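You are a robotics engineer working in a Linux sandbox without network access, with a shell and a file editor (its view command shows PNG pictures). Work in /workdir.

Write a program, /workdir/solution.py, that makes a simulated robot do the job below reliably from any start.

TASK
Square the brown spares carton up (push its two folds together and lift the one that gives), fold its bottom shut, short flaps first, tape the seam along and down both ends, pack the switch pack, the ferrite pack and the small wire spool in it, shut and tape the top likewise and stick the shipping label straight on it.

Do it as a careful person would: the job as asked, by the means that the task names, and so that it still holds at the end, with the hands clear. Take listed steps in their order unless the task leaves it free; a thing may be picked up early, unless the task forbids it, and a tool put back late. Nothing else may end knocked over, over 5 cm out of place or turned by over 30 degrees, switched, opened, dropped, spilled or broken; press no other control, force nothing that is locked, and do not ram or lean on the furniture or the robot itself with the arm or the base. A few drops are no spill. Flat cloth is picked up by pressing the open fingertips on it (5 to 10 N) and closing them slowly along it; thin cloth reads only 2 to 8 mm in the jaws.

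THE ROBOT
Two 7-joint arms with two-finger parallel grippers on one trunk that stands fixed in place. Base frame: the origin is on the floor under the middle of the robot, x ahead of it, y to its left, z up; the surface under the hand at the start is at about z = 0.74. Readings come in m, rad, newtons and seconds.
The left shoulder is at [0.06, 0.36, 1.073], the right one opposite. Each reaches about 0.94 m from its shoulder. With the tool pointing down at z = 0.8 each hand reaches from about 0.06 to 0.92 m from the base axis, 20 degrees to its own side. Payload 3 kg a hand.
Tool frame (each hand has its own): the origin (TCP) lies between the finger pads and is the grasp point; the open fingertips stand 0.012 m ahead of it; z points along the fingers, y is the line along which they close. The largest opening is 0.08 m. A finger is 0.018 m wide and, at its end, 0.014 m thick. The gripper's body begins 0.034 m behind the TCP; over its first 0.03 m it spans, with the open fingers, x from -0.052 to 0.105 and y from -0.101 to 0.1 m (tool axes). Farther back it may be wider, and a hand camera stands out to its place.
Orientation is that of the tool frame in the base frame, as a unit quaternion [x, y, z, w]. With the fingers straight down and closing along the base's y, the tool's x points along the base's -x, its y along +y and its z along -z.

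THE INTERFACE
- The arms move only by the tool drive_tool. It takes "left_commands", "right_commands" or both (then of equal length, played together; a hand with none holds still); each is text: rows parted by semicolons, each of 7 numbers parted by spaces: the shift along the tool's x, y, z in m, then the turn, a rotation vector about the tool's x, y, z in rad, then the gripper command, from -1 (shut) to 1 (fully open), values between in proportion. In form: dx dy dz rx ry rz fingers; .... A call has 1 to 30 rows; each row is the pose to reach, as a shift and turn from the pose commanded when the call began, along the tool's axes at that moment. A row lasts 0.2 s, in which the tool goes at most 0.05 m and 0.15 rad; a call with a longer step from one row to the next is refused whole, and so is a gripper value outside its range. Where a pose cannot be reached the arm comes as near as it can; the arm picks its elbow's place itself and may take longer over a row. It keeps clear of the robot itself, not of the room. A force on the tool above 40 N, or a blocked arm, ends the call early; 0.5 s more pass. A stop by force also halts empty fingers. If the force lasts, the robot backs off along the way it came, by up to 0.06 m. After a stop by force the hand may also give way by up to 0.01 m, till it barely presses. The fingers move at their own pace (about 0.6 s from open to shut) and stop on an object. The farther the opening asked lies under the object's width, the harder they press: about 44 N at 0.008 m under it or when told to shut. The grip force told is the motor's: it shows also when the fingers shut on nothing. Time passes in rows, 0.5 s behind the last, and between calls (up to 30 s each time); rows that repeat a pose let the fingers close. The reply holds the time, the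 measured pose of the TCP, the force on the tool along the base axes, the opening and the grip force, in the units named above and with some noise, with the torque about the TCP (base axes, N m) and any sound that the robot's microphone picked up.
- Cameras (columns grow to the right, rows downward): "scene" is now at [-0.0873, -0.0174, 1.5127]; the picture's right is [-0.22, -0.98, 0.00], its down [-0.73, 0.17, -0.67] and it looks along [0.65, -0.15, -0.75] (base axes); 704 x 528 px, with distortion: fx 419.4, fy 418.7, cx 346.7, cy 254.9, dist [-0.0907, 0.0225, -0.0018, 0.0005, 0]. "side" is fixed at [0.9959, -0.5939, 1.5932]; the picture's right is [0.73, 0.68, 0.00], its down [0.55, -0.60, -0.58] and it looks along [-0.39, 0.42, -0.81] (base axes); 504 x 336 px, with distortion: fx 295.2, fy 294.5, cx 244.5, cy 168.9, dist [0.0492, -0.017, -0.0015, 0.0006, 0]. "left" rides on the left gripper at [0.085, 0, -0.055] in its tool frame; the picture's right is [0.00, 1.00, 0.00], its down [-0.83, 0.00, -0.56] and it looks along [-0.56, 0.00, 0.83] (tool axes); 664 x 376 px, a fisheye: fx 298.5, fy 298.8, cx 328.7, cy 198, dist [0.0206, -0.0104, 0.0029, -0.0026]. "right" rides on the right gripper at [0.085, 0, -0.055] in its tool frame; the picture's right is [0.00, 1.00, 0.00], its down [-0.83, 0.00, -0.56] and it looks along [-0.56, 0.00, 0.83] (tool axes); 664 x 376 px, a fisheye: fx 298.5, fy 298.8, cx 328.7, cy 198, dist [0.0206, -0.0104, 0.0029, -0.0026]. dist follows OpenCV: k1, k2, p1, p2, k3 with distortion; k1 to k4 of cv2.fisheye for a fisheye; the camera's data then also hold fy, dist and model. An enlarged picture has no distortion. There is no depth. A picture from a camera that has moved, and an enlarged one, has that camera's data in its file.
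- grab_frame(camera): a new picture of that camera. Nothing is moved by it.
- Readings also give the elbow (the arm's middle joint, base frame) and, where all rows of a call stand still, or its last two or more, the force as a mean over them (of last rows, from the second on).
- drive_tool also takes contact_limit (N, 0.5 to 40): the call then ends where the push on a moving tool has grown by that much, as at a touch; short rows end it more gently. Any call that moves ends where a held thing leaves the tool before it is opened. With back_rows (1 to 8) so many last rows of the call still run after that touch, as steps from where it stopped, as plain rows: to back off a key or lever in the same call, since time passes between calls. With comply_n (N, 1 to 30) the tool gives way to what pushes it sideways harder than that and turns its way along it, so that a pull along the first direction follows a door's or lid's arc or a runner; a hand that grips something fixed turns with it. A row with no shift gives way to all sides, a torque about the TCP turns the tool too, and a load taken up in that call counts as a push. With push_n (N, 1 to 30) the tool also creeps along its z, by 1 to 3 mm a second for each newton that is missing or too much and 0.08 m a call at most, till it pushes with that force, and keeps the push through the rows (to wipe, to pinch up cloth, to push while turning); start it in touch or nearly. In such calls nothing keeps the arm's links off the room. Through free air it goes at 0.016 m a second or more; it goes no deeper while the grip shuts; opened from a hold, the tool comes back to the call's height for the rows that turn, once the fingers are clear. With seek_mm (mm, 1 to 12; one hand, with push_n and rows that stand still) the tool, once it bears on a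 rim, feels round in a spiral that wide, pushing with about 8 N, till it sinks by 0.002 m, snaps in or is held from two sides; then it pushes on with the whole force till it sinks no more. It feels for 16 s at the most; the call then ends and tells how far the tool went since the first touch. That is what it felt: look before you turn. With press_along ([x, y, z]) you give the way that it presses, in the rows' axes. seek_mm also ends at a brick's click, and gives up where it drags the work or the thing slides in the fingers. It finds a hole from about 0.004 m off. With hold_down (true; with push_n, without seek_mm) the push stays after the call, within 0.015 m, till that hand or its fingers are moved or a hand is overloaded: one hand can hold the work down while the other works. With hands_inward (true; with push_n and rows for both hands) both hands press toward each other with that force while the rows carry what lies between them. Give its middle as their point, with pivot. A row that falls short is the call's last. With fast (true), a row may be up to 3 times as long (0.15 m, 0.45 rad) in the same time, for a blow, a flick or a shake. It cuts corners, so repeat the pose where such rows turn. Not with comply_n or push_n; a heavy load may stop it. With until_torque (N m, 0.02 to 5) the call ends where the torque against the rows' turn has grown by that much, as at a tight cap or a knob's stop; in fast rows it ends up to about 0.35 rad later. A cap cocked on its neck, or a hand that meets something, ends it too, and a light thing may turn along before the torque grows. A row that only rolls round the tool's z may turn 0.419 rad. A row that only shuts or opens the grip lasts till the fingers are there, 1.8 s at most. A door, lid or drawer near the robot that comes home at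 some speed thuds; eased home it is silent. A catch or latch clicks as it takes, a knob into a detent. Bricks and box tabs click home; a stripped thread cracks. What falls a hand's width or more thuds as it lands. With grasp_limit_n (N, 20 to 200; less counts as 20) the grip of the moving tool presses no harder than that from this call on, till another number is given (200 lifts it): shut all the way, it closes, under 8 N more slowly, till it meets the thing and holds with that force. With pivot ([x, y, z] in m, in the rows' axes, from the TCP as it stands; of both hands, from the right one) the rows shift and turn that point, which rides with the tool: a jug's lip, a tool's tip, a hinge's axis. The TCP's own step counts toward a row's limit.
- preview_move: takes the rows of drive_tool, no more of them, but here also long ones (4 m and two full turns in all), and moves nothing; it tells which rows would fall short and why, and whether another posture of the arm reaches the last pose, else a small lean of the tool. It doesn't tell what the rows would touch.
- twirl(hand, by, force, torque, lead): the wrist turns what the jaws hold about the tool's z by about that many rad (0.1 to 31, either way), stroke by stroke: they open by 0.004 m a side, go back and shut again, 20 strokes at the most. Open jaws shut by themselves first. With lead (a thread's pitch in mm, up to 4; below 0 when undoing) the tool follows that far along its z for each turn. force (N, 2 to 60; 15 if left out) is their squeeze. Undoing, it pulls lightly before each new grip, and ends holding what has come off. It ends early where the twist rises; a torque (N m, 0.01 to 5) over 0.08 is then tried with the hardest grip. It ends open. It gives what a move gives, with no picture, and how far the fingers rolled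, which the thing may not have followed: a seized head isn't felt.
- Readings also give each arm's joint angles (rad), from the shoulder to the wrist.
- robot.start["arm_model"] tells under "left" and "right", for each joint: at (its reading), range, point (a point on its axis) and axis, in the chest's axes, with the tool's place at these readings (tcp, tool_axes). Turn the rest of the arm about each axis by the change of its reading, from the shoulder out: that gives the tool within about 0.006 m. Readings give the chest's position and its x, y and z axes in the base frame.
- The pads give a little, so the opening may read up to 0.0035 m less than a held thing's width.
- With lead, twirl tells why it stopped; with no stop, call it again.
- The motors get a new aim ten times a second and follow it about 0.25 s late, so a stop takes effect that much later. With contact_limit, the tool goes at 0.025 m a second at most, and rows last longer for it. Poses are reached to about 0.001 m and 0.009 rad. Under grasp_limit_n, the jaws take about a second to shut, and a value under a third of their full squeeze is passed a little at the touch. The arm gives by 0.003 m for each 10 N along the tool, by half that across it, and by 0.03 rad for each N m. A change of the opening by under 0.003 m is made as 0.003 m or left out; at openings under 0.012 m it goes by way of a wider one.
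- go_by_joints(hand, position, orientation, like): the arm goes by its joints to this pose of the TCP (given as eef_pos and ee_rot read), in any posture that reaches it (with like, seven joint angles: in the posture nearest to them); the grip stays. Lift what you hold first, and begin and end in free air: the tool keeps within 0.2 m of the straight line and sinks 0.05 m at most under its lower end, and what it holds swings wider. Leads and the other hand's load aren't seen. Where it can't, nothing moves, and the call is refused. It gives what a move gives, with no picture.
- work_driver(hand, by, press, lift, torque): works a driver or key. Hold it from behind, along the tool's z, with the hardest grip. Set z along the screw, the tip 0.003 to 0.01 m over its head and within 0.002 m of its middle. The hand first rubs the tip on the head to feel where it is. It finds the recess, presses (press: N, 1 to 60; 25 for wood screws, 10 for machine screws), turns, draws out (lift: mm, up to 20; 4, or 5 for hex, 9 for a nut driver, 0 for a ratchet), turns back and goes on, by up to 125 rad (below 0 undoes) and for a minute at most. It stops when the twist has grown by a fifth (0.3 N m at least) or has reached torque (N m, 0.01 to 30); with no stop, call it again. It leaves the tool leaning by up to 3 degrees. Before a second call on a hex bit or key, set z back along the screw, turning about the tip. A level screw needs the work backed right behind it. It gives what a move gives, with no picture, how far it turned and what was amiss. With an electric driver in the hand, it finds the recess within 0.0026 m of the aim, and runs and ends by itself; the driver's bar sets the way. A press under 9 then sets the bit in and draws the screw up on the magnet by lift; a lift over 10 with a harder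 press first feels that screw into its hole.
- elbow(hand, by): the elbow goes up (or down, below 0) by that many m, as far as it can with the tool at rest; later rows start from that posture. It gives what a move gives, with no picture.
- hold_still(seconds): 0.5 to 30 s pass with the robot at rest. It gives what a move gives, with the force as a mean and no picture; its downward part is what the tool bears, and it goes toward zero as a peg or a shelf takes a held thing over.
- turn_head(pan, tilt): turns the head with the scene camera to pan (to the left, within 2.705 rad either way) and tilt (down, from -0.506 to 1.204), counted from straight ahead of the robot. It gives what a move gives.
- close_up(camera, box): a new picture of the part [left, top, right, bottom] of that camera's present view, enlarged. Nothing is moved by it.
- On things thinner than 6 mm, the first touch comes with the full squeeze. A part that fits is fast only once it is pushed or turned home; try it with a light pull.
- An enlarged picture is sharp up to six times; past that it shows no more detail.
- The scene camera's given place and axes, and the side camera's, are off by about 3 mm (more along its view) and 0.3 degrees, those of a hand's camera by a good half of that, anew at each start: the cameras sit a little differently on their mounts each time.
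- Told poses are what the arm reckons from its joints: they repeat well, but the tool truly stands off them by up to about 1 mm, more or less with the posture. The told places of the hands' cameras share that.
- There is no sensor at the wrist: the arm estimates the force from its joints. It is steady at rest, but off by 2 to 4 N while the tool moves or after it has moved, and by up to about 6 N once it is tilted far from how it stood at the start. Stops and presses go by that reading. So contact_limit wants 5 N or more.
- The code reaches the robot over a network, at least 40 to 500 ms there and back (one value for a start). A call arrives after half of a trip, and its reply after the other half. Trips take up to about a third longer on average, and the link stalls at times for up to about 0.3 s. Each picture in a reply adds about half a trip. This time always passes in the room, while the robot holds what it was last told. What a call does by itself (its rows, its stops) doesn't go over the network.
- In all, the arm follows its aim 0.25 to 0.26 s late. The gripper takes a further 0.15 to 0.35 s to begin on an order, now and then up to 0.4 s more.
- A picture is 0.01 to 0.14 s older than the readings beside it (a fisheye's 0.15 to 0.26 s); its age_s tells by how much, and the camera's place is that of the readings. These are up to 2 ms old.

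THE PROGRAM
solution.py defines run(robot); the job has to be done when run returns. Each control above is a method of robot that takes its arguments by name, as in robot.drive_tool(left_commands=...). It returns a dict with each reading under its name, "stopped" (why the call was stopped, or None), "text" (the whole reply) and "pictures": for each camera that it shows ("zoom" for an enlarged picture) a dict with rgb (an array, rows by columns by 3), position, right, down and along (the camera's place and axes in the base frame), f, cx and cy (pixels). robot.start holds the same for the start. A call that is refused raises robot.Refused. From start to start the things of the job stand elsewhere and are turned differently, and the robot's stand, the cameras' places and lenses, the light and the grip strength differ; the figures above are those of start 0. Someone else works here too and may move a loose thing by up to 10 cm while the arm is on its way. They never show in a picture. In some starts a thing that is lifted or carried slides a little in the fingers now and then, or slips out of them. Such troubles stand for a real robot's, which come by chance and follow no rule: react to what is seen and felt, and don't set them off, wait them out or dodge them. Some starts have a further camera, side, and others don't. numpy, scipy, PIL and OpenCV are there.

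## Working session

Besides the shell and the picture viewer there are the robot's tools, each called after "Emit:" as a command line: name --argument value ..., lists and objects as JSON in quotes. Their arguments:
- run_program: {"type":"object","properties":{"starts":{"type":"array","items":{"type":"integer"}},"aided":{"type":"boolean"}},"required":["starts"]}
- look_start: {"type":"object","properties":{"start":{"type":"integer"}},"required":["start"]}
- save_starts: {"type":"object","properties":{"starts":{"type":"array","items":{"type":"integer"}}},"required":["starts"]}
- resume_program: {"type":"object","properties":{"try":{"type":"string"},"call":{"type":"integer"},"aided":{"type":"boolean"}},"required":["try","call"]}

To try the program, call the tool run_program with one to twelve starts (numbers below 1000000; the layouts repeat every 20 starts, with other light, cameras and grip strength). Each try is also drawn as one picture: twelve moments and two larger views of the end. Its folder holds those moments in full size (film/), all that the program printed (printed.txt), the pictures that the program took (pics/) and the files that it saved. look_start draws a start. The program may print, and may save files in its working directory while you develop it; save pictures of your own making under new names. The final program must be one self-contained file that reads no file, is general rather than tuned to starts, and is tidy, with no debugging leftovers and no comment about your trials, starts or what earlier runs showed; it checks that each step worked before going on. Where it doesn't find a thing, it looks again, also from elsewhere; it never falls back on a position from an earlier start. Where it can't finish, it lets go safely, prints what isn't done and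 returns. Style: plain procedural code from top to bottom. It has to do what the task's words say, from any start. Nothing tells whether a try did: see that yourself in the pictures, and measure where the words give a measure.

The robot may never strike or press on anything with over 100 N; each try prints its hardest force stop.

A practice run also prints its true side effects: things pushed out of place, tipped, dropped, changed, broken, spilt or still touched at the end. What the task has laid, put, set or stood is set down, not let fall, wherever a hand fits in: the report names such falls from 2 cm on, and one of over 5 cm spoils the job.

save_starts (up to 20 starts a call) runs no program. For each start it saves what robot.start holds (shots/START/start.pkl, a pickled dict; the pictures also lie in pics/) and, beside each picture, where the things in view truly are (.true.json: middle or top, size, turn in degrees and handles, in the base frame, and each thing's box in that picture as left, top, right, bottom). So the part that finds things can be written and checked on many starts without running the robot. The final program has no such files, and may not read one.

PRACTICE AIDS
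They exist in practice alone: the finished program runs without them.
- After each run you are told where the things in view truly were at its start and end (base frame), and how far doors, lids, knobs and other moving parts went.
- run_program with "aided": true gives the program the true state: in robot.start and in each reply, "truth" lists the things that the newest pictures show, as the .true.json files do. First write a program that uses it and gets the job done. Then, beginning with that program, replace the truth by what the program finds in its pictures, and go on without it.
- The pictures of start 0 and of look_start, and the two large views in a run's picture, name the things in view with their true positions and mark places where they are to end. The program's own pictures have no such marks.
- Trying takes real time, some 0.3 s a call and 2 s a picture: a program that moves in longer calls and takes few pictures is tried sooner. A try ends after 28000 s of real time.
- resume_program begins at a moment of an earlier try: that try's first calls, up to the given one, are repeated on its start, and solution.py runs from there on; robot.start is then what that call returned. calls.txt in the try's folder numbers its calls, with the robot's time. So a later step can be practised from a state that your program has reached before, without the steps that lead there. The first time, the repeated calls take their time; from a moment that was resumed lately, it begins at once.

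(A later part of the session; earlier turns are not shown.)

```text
truly, parts that move: brown spares carton front top flap turns from 90 (shut) to 0 (open) degrees: 0 at the start, -105.5 to 90.3 on the way, 90.2 at the end; brown spares carton back top flap turns from 90 (shut) to 0 (open) degrees: 0 at the start, -104.2 to 90.3 on the way, 90.2 at the end; brown spares carton left top flap turns from 90 (shut) to 0 (open) degrees: 0 at the start, -1.5 to 92.6 on the way, 89.9 at the end; brown spares carton right top flap turns from 90 (shut) to 0 (open) degrees: -0 at the start, -0 to 92.5 on the way, 89.9 at the end; brown spares carton back wall turns from 90 (shut) to 0 (open) degrees: 178 at the start, 45 to 178 on the way, 92.5 at the end; brown spares carton left wall turns from 90 (shut) to 0 (open) degrees: 2 at the start, 2 to 135 on the way, 87.5 at the end; brown spares carton right wall turns from 90 (shut) to 0 (open) degrees: 2 at the start, 2 to 135 on the way, 87.5 at the end; brown spares carton front bottom flap turns from 90 (shut) to 0 (open) degrees: 0 at the start, -104.5 to 90.3 on the way, 90 at the end

start 232: the program ran to its end; ended at 810 s after 381 calls; force stops 0; side effects: none; picture: runs/109_start232/film.png
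truly, at the start (base frame, m): brown spares carton middle [0.669, -0.155, 0.742], turned -84.0 degrees; switch pack middle [0.562, 0.087, 0.757], turned 10.0 degrees; brown spares carton inside top [0.629, -0.159, 0.818], turned -84.0 degrees; ferrite pack middle [0.691, 0.113, 0.756], turned 161.0 degrees; small wire spool middle [0.618, 0.224, 0.756], turned 91.0 degrees; shipping label middle [0.771, 0.24, 0.815], turned -97.0 degrees; brown spares carton left bottom flap middle [0.586, -0.128, 0.748], turned to 0.0 degrees (shut 90.0, open 0.0); brown spares carton front bottom flap middle [0.585, -0.163, 0.742], turned to 0.0 degrees (shut 90.0, open 0.0); brown spares carton left wall middle [0.665, -0.12, 0.748], turned to 2.0 degrees (shut 90.0, open 0.0); brown spares carton back bottom flap middle [0.6, -0.312, 0.751], turned to 0.0 degrees (shut 90.0, open 0.0); brown spares carton left top flap middle [0.745, -0.112, 0.748], turned to 0.0 degrees (shut 90.0, open 0.0); brown spares carton back wall middle [0.684, -0.304, 0.751], turned to 178.0 degrees (shut 90.0, open 0.0); brown spares carton front top flap middle [0.752, -0.147, 0.742], turned to 0.0 degrees (shut 90.0, open 0.0); brown spares carton back top flap middle [0.767, -0.296, 0.751], turned to 0.0 degrees (shut 90.0, open 0.0); label feeder middle [0.804, 0.236, 0.777], turned -97.0 degrees
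truly, at the end (base frame, m): brown spares carton middle [0.634, -0.289, 0.787], turned -172.0 degrees; switch pack middle [0.675, -0.204, 0.764], turned 8.0 degrees; brown spares carton inside top [0.624, -0.213, 0.748], turned -172.0 degrees; ferrite pack middle [0.571, -0.223, 0.763], turned -173.0 degrees; small wire spool middle [0.675, -0.205, 0.797], turned 38.0 degrees; shipping label middle [0.618, -0.181, 0.835], turned -82.0 degrees
truly, parts that move: brown spares carton left bottom flap turns from 90 (shut) to 0 (open) degrees: 0 at the start, 0 to 90 on the way, 89.7 at the end; brown spares carton front bottom flap turns from 90 (shut) to 0 (open) degrees: 0 at the start, -102.5 to 90.3 on the way, 90 at the end; brown spares carton left wall turns from 90 (shut) to 0 (open) degrees: 2 at the start, 2 to 135 on the way, 88.5 at the end; brown spares carton back bottom flap turns from 90 (shut) to 0 (open) degrees: 0 at the start, -102.8 to 90.3 on the way, 90 at the end; brown spares carton left top flap turns from 90 (shut) to 0 (open) degrees: 0 at the start, -2 to 92.2 on the way, 89.9 at the end; brown spares carton back wall turns from 90 (shut) to 0 (open) degrees: 178 at the start, 45 to 178 on the way, 91.5 at the end; brown spares carton front top flap turns from 90 (shut) to 0 (open) degrees: 0 at the start, -104.2 to 90.3 on the way, 90.2 at the end; brown spares carton back top flap turns from 90 (shut) to 0 (open) degrees: 0 at the start, -104.1 to 90.3 on the way, 90.2 at the end

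start 234: the program ran to its end; ended at 840 s after 404 calls; force stops 0; side effects: none; picture: runs/109_start234/film.png
truly, at the start (base frame, m): brown spares carton middle [0.608, -0.108, 0.742], turned -80.0 degrees; switch pack middle [0.513, 0.159, 0.757], turned 26.0 degrees; brown spares carton inside top [0.569, -0.115, 0.818], turned -80.0 degrees; ferrite pack middle [0.629, 0.109, 0.756], turned -87.0 degrees; small wire spool middle [0.542, 0.276, 0.756], turned 94.0 degrees; shipping label middle [0.734, 0.257, 0.815], turned -89.0 degrees; brown spares carton back wall middle [0.634, -0.255, 0.751], turned to 178.0 degrees (shut 90.0, open 0.0); brown spares carton back bottom flap middle [0.552, -0.27, 0.751], turned to 0.0 degrees (shut 90.0, open 0.0); brown spares carton right wall middle [0.64, -0.29, 0.744], turned to 2.0 degrees (shut 90.0, open 0.0); brown spares carton back top flap middle [0.717, -0.241, 0.751], turned to 0.0 degrees (shut 90.0, open 0.0); brown spares carton right bottom flap middle [0.562, -0.304, 0.744], turned to -0.0 degrees (shut 90.0, open 0.0); brown spares carton right top flap middle [0.719, -0.276, 0.744], turned to -0.0 degrees (shut 90.0, open 0.0); label feeder middle [0.767, 0.257, 0.777], turned -89.0 degrees; brown spares carton front bottom flap middle [0.526, -0.122, 0.742], turned to 0.0 degrees (shut 90.0, open 0.0); brown spares carton left wall middle [0.602, -0.073, 0.748], turned to 2.0 degrees (shut 90.0, open 0.0); brown spares carton front top flap middle [0.691, -0.093, 0.742], turned to 0.0 degrees (shut 90.0, open 0.0)
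truly, at the end (base frame, m): brown spares carton middle [0.601, -0.26, 0.787], turned -165.0 degrees; switch pack middle [0.628, -0.177, 0.764], turned -165.0 degrees; brown spares carton inside top [0.582, -0.185, 0.748], turned -165.0 degrees; ferrite pack middle [0.53, -0.202, 0.763], turned -165.0 degrees; small wire spool middle [0.629, -0.175, 0.797], turned -131.0 degrees; shipping label middle [0.57, -0.15, 0.835], turned -76.0 degrees
truly, parts that move: brown spares carton back wall turns from 90 (shut) to 0 (open) degrees: 178 at the start, 45 to 178 on the way, 92.5 at the end; brown spares carton back bottom flap turns from 90 (shut) to 0 (open) degrees: 0 at the start, -102.8 to 90.3 on the way, 90 at the end; brown spares carton right wall turns from 90 (shut) to 0 (open) degrees: 2 at the start, 2 to 135 on the way, 87.5 at the end; brown spares carton back top flap turns from 90 (shut) to 0 (open) degrees: 0 at the start, -104.5 to 90.3 on the way, 90.2 at the end; brown spares carton right bottom flap turns from 90 (shut) to 0 (open) degrees: -0 at the start, -0 to 90 on the way, 89.7 at the end; brown spares carton right top flap turns from 90 (shut) to 0 (open) degrees: -0 at the start, -0 to 90.8 on the way, 89.9 at the end; brown spares carton front bottom flap turns from 90 (shut) to 0 (open) degrees: 0 at the start, -102.8 to 90.3 on the way, 90 at the end; brown spares carton left wall turns from 90 (shut) to 0 (open) degrees: 2 at the start, 2 to 135 on the way, 87.5 at the end
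Trouble: the left hand has met something.

start 237: the program ran to its end; ended at 840 s after 393 calls; force stops 0; side effects: none; picture: runs/109_start237/film.png
truly, at the start (base frame, m): brown spares carton middle [0.622, -0.168, 0.742], turned -98.0 degrees; switch pack middle [0.516, 0.051, 0.757], turned 104.0 degrees; brown spares carton inside top [0.583, -0.163, 0.818], turned -98.0 degrees; ferrite pack middle [0.599, 0.102, 0.756], turned -96.0 degrees; small wire spool middle [0.539, 0.205, 0.756], turned 85.0 degrees; shipping label middle [0.72, 0.237, 0.815], turned -98.0 degrees; brown spares carton back wall middle [0.602, -0.317, 0.751], turned to 178.0 degrees (shut 90.0, open 0.0); brown spares carton back top flap middle [0.685, -0.328, 0.751], turned to 0.0 degrees (shut 90.0, open 0.0); brown spares carton back bottom flap middle [0.519, -0.306, 0.751], turned to 0.0 degrees (shut 90.0, open 0.0); brown spares carton front top flap middle [0.705, -0.18, 0.742], turned to 0.0 degrees (shut 90.0, open 0.0); brown spares carton left wall middle [0.627, -0.134, 0.748], turned to 2.0 degrees (shut 90.0, open 0.0); brown spares carton left top flap middle [0.706, -0.145, 0.748], turned to 0.0 degrees (shut 90.0, open 0.0); brown spares carton front bottom flap middle [0.539, -0.157, 0.742], turned to 0.0 degrees (shut 90.0, open 0.0); brown spares carton left bottom flap middle [0.548, -0.123, 0.748], turned to 0.0 degrees (shut 90.0, open 0.0); label feeder middle [0.753, 0.232, 0.777], turned -98.0 degrees; red tape gun middle [0.65, -0.541, 0.769], turned -3.0 degrees
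truly, at the end (base frame, m): brown spares carton middle [0.599, -0.31, 0.787], turned -167.0 degrees; switch pack middle [0.632, -0.224, 0.764], turned 13.0 degrees; brown spares carton inside top [0.582, -0.235, 0.748], turned -167.0 degrees; ferrite pack middle [0.531, -0.248, 0.763], turned -167.0 degrees; small wire spool middle [0.631, -0.224, 0.797], turned -22.0 degrees; shipping label middle [0.577, -0.2, 0.835], turned -76.0 degrees
truly, parts that move: brown spares carton back wall turns from 90 (shut) to 0 (open) degrees: 178 at the start, 45 to 178 on the way, 91.3 at the end; brown spares carton back top flap turns from 90 (shut) to 0 (open) degrees: 0 at the start, -103 to 90.3 on the way, 90.2 at the end; brown spares carton back bottom flap turns from 90 (shut) to 0 (open) degrees: 0 at the start, -103.2 to 90.3 on the way, 90 at the end; brown spares carton front top flap turns from 90 (shut) to 0 (open) degrees: 0 at the start, -105.3 to 90.3 on the way, 90.2 at the end; brown spares carton left wall turns from 90 (shut) to 0 (open) degrees: 2 at the start, 2 to 135 on the way, 88.7 at the end; brown spares carton left top flap turns from 90 (shut) to 0 (open) degrees: 0 at the start, -2.1 to 92.5 on the way, 89.9 at the end; brown spares carton front bottom flap turns from 90 (shut) to 0 (open) degrees: 0 at the start, -103.9 to 90.3 on the way, 90 at the end; brown spares carton left bottom flap turns from 90 (shut) to 0 (open) degrees: 0 at the start, 0 to 90 on the way, 89.7 at the end

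start 238: the program ran to its end; ended at 914 s after 418 calls; force stops 0; side effects: none; picture: runs/109_start238/film.png
truly, at the start (base frame, m): brown spares carton middle [0.586, -0.244, 0.742], turned -105.0 degrees; switch pack middle [0.503, 0.005, 0.757], turned 58.0 degrees; brown spares carton inside top [0.548, -0.234, 0.818], turned -105.0 degrees; ferrite pack middle [0.626, 0.012, 0.756], turned 49.0 degrees; small wire spool middle [0.578, 0.107, 0.756], turned 95.0 degrees; shipping label middle [0.742, 0.1, 0.815], turned -90.0 degrees; brown spares carton back wall middle [0.548, -0.389, 0.751], turned to 178.0 degrees (shut 90.0, open 0.0); brown spares carton back bottom flap middle [0.467, -0.368, 0.751], turned to 0.0 degrees (shut 90.0, open 0.0); brown spares carton right wall middle [0.539, -0.423, 0.744], turned to 2.0 degrees (shut 90.0, open 0.0); brown spares carton back top flap middle [0.629, -0.411, 0.751], turned to 0.0 degrees (shut 90.0, open 0.0); brown spares carton right bottom flap middle [0.462, -0.403, 0.744], turned to -0.0 degrees (shut 90.0, open 0.0); brown spares carton right top flap middle [0.616, -0.444, 0.744], turned to -0.0 degrees (shut 90.0, open 0.0); brown spares carton front bottom flap middle [0.505, -0.223, 0.742], turned to 0.0 degrees (shut 90.0, open 0.0); brown spares carton left wall middle [0.595, -0.21, 0.748], turned to 2.0 degrees (shut 90.0, open 0.0); brown spares carton left bottom flap middle [0.518, -0.19, 0.748], turned to 0.0 degrees (shut 90.0, open 0.0); brown spares carton front top flap middle [0.667, -0.266, 0.742], turned to 0.0 degrees (shut 90.0, open 0.0)
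truly, at the end (base frame, m): brown spares carton middle [0.563, -0.348, 0.787], turned -160.0 degrees; switch pack middle [0.584, -0.26, 0.764], turned 20.0 degrees; brown spares carton inside top [0.537, -0.276, 0.748], turned -160.0 degrees; ferrite pack middle [0.486, -0.296, 0.763], turned 20.0 degrees; small wire spool middle [0.584, -0.259, 0.797], turned -4.0 degrees; shipping label middle [0.53, -0.242, 0.835], turned -70.0 degrees; brown spares carton right top flap middle [0.466, -0.301, 0.829], turned to 89.9 degrees (shut 90.0, open 0.0)
truly, parts that move: brown spares carton back wall turns from 90 (shut) to 0 (open) degrees: 178 at the start, 45 to 178 on the way, 91.5 at the end; brown spares carton back bottom flap turns from 90 (shut) to 0 (open) degrees: 0 at the start, -102.4 to 90.3 on the way, 90 at the end; brown spares carton right wall turns from 90 (shut) to 0 (open) degrees: 2 at the start, 2 to 135 on the way, 88.5 at the end; brown spares carton back top flap turns from 90 (shut) to 0 (open) degrees: 0 at the start, -104.7 to 90.3 on the way, 90.2 at the end; brown spares carton right bottom flap turns from 90 (shut) to 0 (open) degrees: -0 at the start, -0 to 90 on the way, 89.7 at the end; brown spares carton right top flap turns from 90 (shut) to 0 (open) degrees: -0 at the start, -0 to 91.9 on the way, 89.9 at the end; brown spares carton front bottom flap turns from 90 (shut) to 0 (open) degrees: 0 at the start, -103.2 to 90.3 on the way, 90 at the end; brown spares carton left wall turns from 90 (shut) to 0 (open) degrees: 2 at the start, 2 to 135 on the way, 88.5 at the end

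start 239: the program ran to its end; ended at 967 s after 407 calls; force stops 0; side effects: none; picture: runs/109_start239/film.png
truly, at the start (base frame, m): brown spares carton middle [0.477, -0.218, 0.742], turned -94.0 degrees; switch pack middle [0.37, 0.073, 0.757], turned 57.0 degrees; brown spares carton inside top [0.437, -0.216, 0.818], turned -94.0 degrees; ferrite pack middle [0.481, 0.042, 0.756], turned -93.0 degrees; small wire spool middle [0.435, 0.227, 0.756], turned 84.0 degrees; shipping label middle [0.571, 0.181, 0.815], turned -84.0 degrees; brown spares carton front top flap middle [0.56, -0.224, 0.742], turned to 0.0 degrees (shut 90.0, open 0.0); brown spares carton left top flap middle [0.559, -0.188, 0.748], turned to 0.0 degrees (shut 90.0, open 0.0); label feeder middle [0.603, 0.184, 0.777], turned -84.0 degrees; brown spares carton back top flap middle [0.551, -0.373, 0.751], turned to 0.0 degrees (shut 90.0, open 0.0); brown spares carton left wall middle [0.479, -0.183, 0.748], turned to 2.0 degrees (shut 90.0, open 0.0); brown spares carton back wall middle [0.467, -0.368, 0.751], turned to 178.0 degrees (shut 90.0, open 0.0); carton leaflet middle [0.835, -0.138, 0.873], turned -94.0 degrees; brown spares carton left bottom flap middle [0.399, -0.178, 0.748], turned to 0.0 degrees (shut 90.0, open 0.0); brown spares carton front bottom flap middle [0.393, -0.213, 0.742], turned to 0.0 degrees (shut 90.0, open 0.0); brown spares carton back bottom flap middle [0.384, -0.363, 0.751], turned to 0.0 degrees (shut 90.0, open 0.0)
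truly, at the end (base frame, m): brown spares carton middle [0.548, -0.341, 0.787], turned -155.0 degrees; switch pack middle [0.561, -0.252, 0.764], turned -155.0 degrees; brown spares carton inside top [0.515, -0.271, 0.748], turned -155.0 degrees; ferrite pack middle [0.472, -0.296, 0.763], turned -152.0 degrees; small wire spool middle [0.561, -0.252, 0.797], turned 108.0 degrees; shipping label middle [0.494, -0.237, 0.835], turned -66.0 degrees; red tape gun middle [0.503, -0.568, 0.769], turned -3.0 degrees; brown spares carton right top flap middle [0.445, -0.303, 0.829], turned to 89.8 degrees (shut 90.0, open 0.0)
truly, parts that move: brown spares carton front top flap turns from 90 (shut) to 0 (open) degrees: 0 at the start, -106.6 to 90.3 on the way, 90.1 at the end; brown spares carton left top flap turns from 90 (shut) to 0 (open) degrees: 0 at the start, -2 to 92.6 on the way, 89.8 at the end; brown spares carton back top flap turns from 90 (shut) to 0 (open) degrees: 0 at the start, -104.1 to 90.3 on the way, 90.2 at the end; brown spares carton left wall turns from 90 (shut) to 0 (open) degrees: 2 at the start, 2 to 135 on the way, 87.5 at the end; brown spares carton back wall turns from 90 (shut) to 0 (open) degrees: 178 at the start, 45 to 178 on the way, 92.5 at the end; brown spares carton left bottom flap turns from 90 (shut) to 0 (open) degrees: 0 at the start, 0 to 90 on the way, 89.7 at the end; brown spares carton front bottom flap turns from 90 (shut) to 0 (open) degrees: 0 at the start, -103.2 to 90.3 on the way, 90 at the end; brown spares carton back bottom flap turns from 90 (shut) to 0 (open) degrees: 0 at the start, -102.8 to 90.3 on the way, 90 at the end
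```

```bash
cd /workdir && cmp solution.py dev/old/v109/solution.py && echo same && python3 dev/verify.py v1.png 109_222 109_223 109_224 109_225 && python3 dev/verify.py v2.png 109_228 109_231 109_232 109_234 && python3 dev/verify.py v3.png 109_237 109_238 109_239; ls pics/v*.png; cat runs/109_start229/printed.txt; ls runs/109_start229 runs/109_start229/pics | head -150
```

```text
same
pics/v1.png
pics/v2.png
pics/v3.png
Trouble: a move ended early (stopped in row 17 (right hand): the held thing left the tool; the commanded pose is now the measured one).
Trouble: a move ended early (stopped in row 4 (left hand): the held thing left the tool; the commanded pose is now the measured one).
Trouble: a move ended early (stopped in row 3 (left hand): the held thing left the tool; the commanded pose is now the measured one).
Trouble: the left hand has met something.
Trouble: the left hand has met something.
Trouble: the left hand has met something.
Trouble: the left hand has met something.
Not done: packing the ferrite pack; packing the small wire spool; shutting and taping the top; sticking the label on.
runs/109_start229:
calls.txt
film
film.png
pics
printed.txt
solution.py

runs/109_start229/pics:
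000_left.json
000_left.png
000_right.json
000_right.png
000_scene.json
000_scene.png
000_side.json
000_side.png
001_scene.json
001_scene.png
002_scene.json
002_scene.png
005_left.json
005_left.png
006_right.json
006_right.png
007_scene.json
007_scene.png
021_left.json
021_left.png
022_right.json
022_right.png
023_scene.json
023_scene.png
025_left.json
025_left.png
026_right.json
026_right.png
027_scene.json
027_scene.png
039_left.json
039_left.png
040_right.json
040_right.png
041_scene.json
041_scene.png
063_left.json
063_left.png
064_right.json
064_right.png
065_scene.json
065_scene.png
081_left.json
081_left.png
082_right.json
082_right.png
083_scene.json
083_scene.png
090_left.json
090_left.png
091_right.json
091_right.png
092_scene.json
092_scene.png
106_left.json
106_left.png
107_right.json
107_right.png
108_scene.json
108_scene.png
130_right.json
130_right.png
131_scene.json
131_scene.png
135_right.json
135_right.png
138_right.json
138_right.png
145_right.json
145_right.png
181_right.json
181_right.png
196_left.json
196_left.png
197_right.json
197_right.png
198_scene.json
198_scene.png
203_scene.json
203_scene.png
205_right.json
205_right.png
207_right.json
207_right.png
219_right.json
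219_right.png
221_left.json
221_left.png
222_right.json
222_right.png
223_scene.json
223_scene.png
228_right.json
228_right.png
232_right.json
232_right.png
250_left.json
250_left.png
251_right.json
251_right.png
252_scene.json
252_scene.png
260_left.json
260_left.png
261_right.json
261_right.png
262_scene.json
262_scene.png
263_scene.json
263_scene.png
264_scene.json
264_scene.png
268_left.json
268_left.png
269_left.json
269_left.png
271_left.json
271_left.png
287_left.json
287_left.png
288_right.json
288_right.png
289_scene.json
289_scene.png
290_scene.json
290_scene.png
294_left.json
294_left.png
295_left.json
295_left.png
297_left.json
297_left.png
311_left.json
311_left.png
312_right.json
312_right.png
313_scene.json
313_scene.png
314_scene.json
314_scene.png
318_left.json
```

View /workdir/runs/109_start229/film.png

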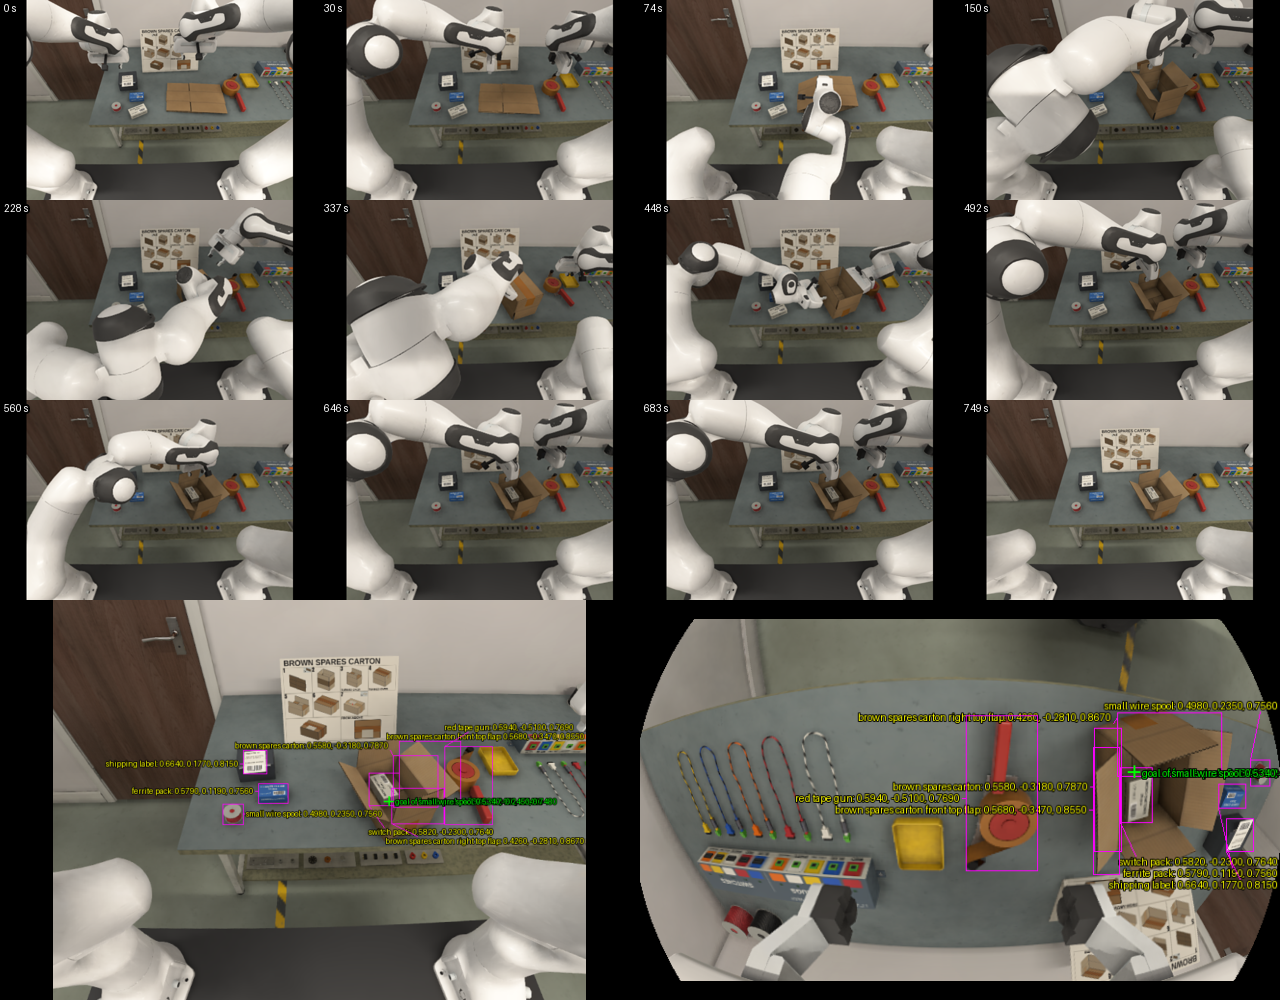

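```bash
cd /workdir && sed -n '255,400p' runs/109_start229/calls.txt | cut -c1-210
```

```text
255 535.7 s go_by_joints
256 538.3 s drive_tool
257 538.5 s grab_frame
258 538.8 s grab_frame
259 540.3 s drive_tool
260 540.5 s grab_frame
261 542.2 s drive_tool
262 543.9 s drive_tool
263 546.0 s drive_tool
264 547.5 s drive_tool
265 551.4 s drive_tool
266 553.0 s drive_tool
267 555.7 s drive_tool
268 557.8 s drive_tool
269 559.5 s drive_tool
270 562.5 s drive_tool
271 565.6 s go_by_joints
272 569.7 s drive_tool
273 569.9 s grab_frame
274 570.1 s grab_frame
275 570.4 s grab_frame
276 570.8 s grab_frame
277 573.0 s drive_tool
278 575.8 s go_by_joints
279 578.3 s drive_tool
280 578.5 s grab_frame
281 578.7 s grab_frame
282 579.0 s grab_frame
283 580.6 s drive_tool
284 580.8 s grab_frame
285 582.4 s drive_tool
286 584.1 s drive_tool
287 586.0 s drive_tool
288 587.5 s drive_tool
289 588.7 s drive_tool
290 590.5 s hold_still
291 591.6 s drive_tool
292 593.4 s drive_tool
293 594.9 s drive_tool
294 596.8 s drive_tool
295 598.8 s drive_tool
296 601.5 s go_by_joints
297 603.2 s drive_tool
298 604.5 s go_by_joints
299 609.1 s drive_tool
300 609.2 s grab_frame
301 609.5 s grab_frame
302 609.8 s grab_frame
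303 610.2 s grab_frame
304 612.5 s drive_tool
305 615.2 s go_by_joints
306 618.3 s drive_tool
307 618.5 s grab_frame
308 618.7 s grab_frame
309 619.0 s grab_frame
310 620.6 s drive_tool
311 621.0 s grab_frame
312 622.7 s drive_tool
313 624.3 s drive_tool
314 626.0 s hold_still
315 627.1 s drive_tool
316 629.0 s drive_tool
317 630.4 s drive_tool
318 632.3 s drive_tool
319 634.7 s drive_tool
320 636.7 s go_by_joints
321 638.3 s drive_tool
322 640.2 s go_by_joints
323 645.6 s drive_tool
324 645.8 s grab_frame
325 646.0 s grab_frame
326 646.3 s grab_frame
327 646.7 s grab_frame
328 649.0 s drive_tool
329 651.7 s go_by_joints
330 654.8 s drive_tool
331 655.0 s grab_frame
332 655.2 s grab_frame
333 655.5 s grab_frame
334 657.1 s drive_tool
335 657.3 s grab_frame
336 658.9 s drive_tool
337 660.5 s drive_tool
338 662.1 s hold_still
339 663.3 s drive_tool
340 665.1 s drive_tool
341 666.7 s drive_tool
342 668.5 s drive_tool
343 671.0 s drive_tool
344 673.7 s go_by_joints
345 675.4 s drive_tool
346 677.3 s go_by_joints
347 682.6 s drive_tool
348 682.8 s grab_frame
349 683.0 s grab_frame
350 683.3 s grab_frame
351 683.7 s grab_frame
352 685.9 s drive_tool
353 688.6 s go_by_joints
354 691.7 s drive_tool
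355 691.9 s grab_frame
356 692.2 s grab_frame
357 692.5 s grab_frame
358 694.1 s drive_tool
359 694.4 s grab_frame
360 695.9 s drive_tool
361 697.5 s drive_tool
362 699.2 s hold_still
363 700.2 s drive_tool
364 702.1 s drive_tool
365 703.4 s drive_tool
366 705.2 s drive_tool
367 707.7 s drive_tool
368 710.4 s go_by_joints
369 712.1 s drive_tool
370 713.4 s go_by_joints
371 718.8 s drive_tool
372 719.0 s grab_frame
373 719.3 s grab_frame
374 719.5 s grab_frame
375 720.0 s grab_frame
376 722.2 s drive_tool
377 725.0 s go_by_joints
378 728.1 s drive_tool
379 728.3 s grab_frame
380 728.5 s grab_frame
381 728.8 s grab_frame
382 730.5 s drive_tool
383 730.7 s grab_frame
384 732.3 s drive_tool
385 733.7 s drive_tool
386 735.4 s hold_still
387 736.5 s drive_tool
388 738.4 s drive_tool
389 739.9 s drive_tool
390 741.8 s drive_tool
391 744.2 s drive_tool
392 746.1 s go_by_joints
393 747.8 s drive_tool
394 749.0 s go_by_joints
```

```bash
cd /workdir; grep -n '^def ' solution.py | awk -F'def ' '{printf "%s%s | ", $1, $2}' | cut -c1-9000
```

```text
30:vec(*values): | 34:unit(v): | 38:rot(axis, degrees): | 42:sincos(degrees): | 46:bearing(v): | 50:wrap(angle, period=360): | 54:tool(fingers, closing): | 60:lean(camera_side, degrees=0, toward=None): | 66:turn_between(a, b): | 70:mix(a, b, share): | 74:shifted(pose, by): | 78:up(pose, by): | 82:back(pose, by): | 86:on_box(*point): | 90:placed(pose): | 96:check(holds, trouble): | 101:call(name, **arguments): | 111:reading(hand, name): | 115:pose_of(hand): | 119:force(hand): | 123:aim(hand): | 127:play(paths, grips=None, slack=0.008, **options): | 158:legs(goals, step, turn): | 168:go(goals, grips=None, step=0.045, **options): | 179:move(hand, *poses, grip=None, **options): | 183:set_grips(grips, **options): | 187:downward(hand): | 191:bear_down(hand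, newtons): | 196:come_to(hand, pose): | 202:take_hold(hand, name, least, most, newtons=200): | 208:release(hand, opening): | 227:link_frames(hand, angles): | 245:reach(hand, angles, pose, rounds): | 258:arm_balls(hand, angles): | 263:room_gap(points): | 271:lack(value, wanted): | 275:follow(hand, angles, way): | 292:postures(hand, pose): | 305:dense(goals): | 311:aloft(pose): | 317:parked(hand, axes): | 321:lookout(hand, *point): | 328:crossing(hand, start, goal, paired): | 335:plan(goals, alone=False): | 363:easiest(goals_for, choices): | 373:by_joints(hand, pose, like): | 379:rise(hands): | 384:bring(goals, grips=None): | 399:clear_away(*hands): | 416:pixels(picture, points): | 432:picture_of(camera): | 438:pictures_of(*cameras): | 453:tint_at(picture, colour, points): | 458:block(centre, size, turn=0): | 462:disc(centre, radius, height): | 466:on_table(slabs, values): | 472:carton_slabs(shear, upper, lower): | 488:lying_carton(values): | 495:standing_carton(values): | 501:edge_marks(slabs): | 512:form_of(shape, parts, **facts): | 519:rigid(slabs, colour, **facts): | 523:pack_forms(colour, length, width, height): | 529:gun_frame(values, roll, pitch, height): | 535:gun_form(*lie): | 561:marked(slabs, marks): | 565:rank_seen(form, slabs, eye, points): | 575:outline(form, slabs, eye): | 587:search(form, pictures, guess, span, turns): | 604:fit(form, pictures, guess, spread): | 640:look_for(choices, spread, cameras, span, turns, enough): | 652:face(point): | 657:find(name, choices, span, turns): | 680:glimpse(name, hand, span=0.11): | 689:see_near(name, hand): | 696:box_values(): | 700:put_box(values): | 704:see_lying(*shears, from_above=True): | 716:fit_standing(cameras, doubt, others=()): | 725:see_standing(hands=HANDS, doubt=(3, 10, 10, 10, 10), others=(), **expected):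 | 732:tape_is_whole(): | 748:see_inside(name): | 762:see_handle(): | 788:fingertip_at(point, normal, axes, half_span=0.0): | 794:on_flap(out, angle, radius, along=0.0): | 805:together(pose_for, *values): | 809:joined(*goals): | 813:survey(): | 826:obstacles(): | 832:crowding(pose, points): | 839:slide(hand, pose, opening, by): | 849:draw_clear(name, hand, height, by): | 862:make_room(): | 875:push_folds(): | 910:flap_pinch(hand, outward, shear, leaning): | 918:stand_up(): | 953:square_up(): | 982:set_up(): | 1005:spread_long_flaps(): | 1021:crease_short_flaps(): | 1037:holder(u, v, height, yaw=0): | 1042:fold_long_flaps(): | 1090:gun_grasp(depth, tilt): | 1096:with_gun(origin, axes): | 1101:gun_flat(place): | 1105:handle_end(place, form): | 1111:gun_at(u, height, tilt, v=0.0): | 1118:hover(name, hand, grasp): | 1129:take_gun(grasp, onward, name, newtons): | 1143:see_gun_in_hand(): | 1149:roller_place(): | 1156:put_gun_back(): | 1176:gun_is_home(): | 1181:swinging(start, goal, long_way): | 1189:carry_gun_home(): | 1200:turn_gun_over(): | 1226:gun_way_out(): | 1242:recover_gun(): | 1264:roll_on_wall(end, tilt, stations): | 1282:lay_tape(): | 1319:shut(): | 1342:turn_over(): | 1386:grasp_of(name, turn, leaning): | 1394:way_out(pose): | 1404:slot_for(name): | 1412:find_goods(name): | 1422:pack(name): | 1480:label_pinch(origin, axes, along, height, pitch): | 1486:on_feeder(*values): | 1491:on_carton(*values): | 1495:lay_label(): | 1529:see_stuck_label(): | 1537:stick_label(): | 1566:let_go(): | 1584:attempt(step, *arguments): | 1604:run(robot): | 
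```

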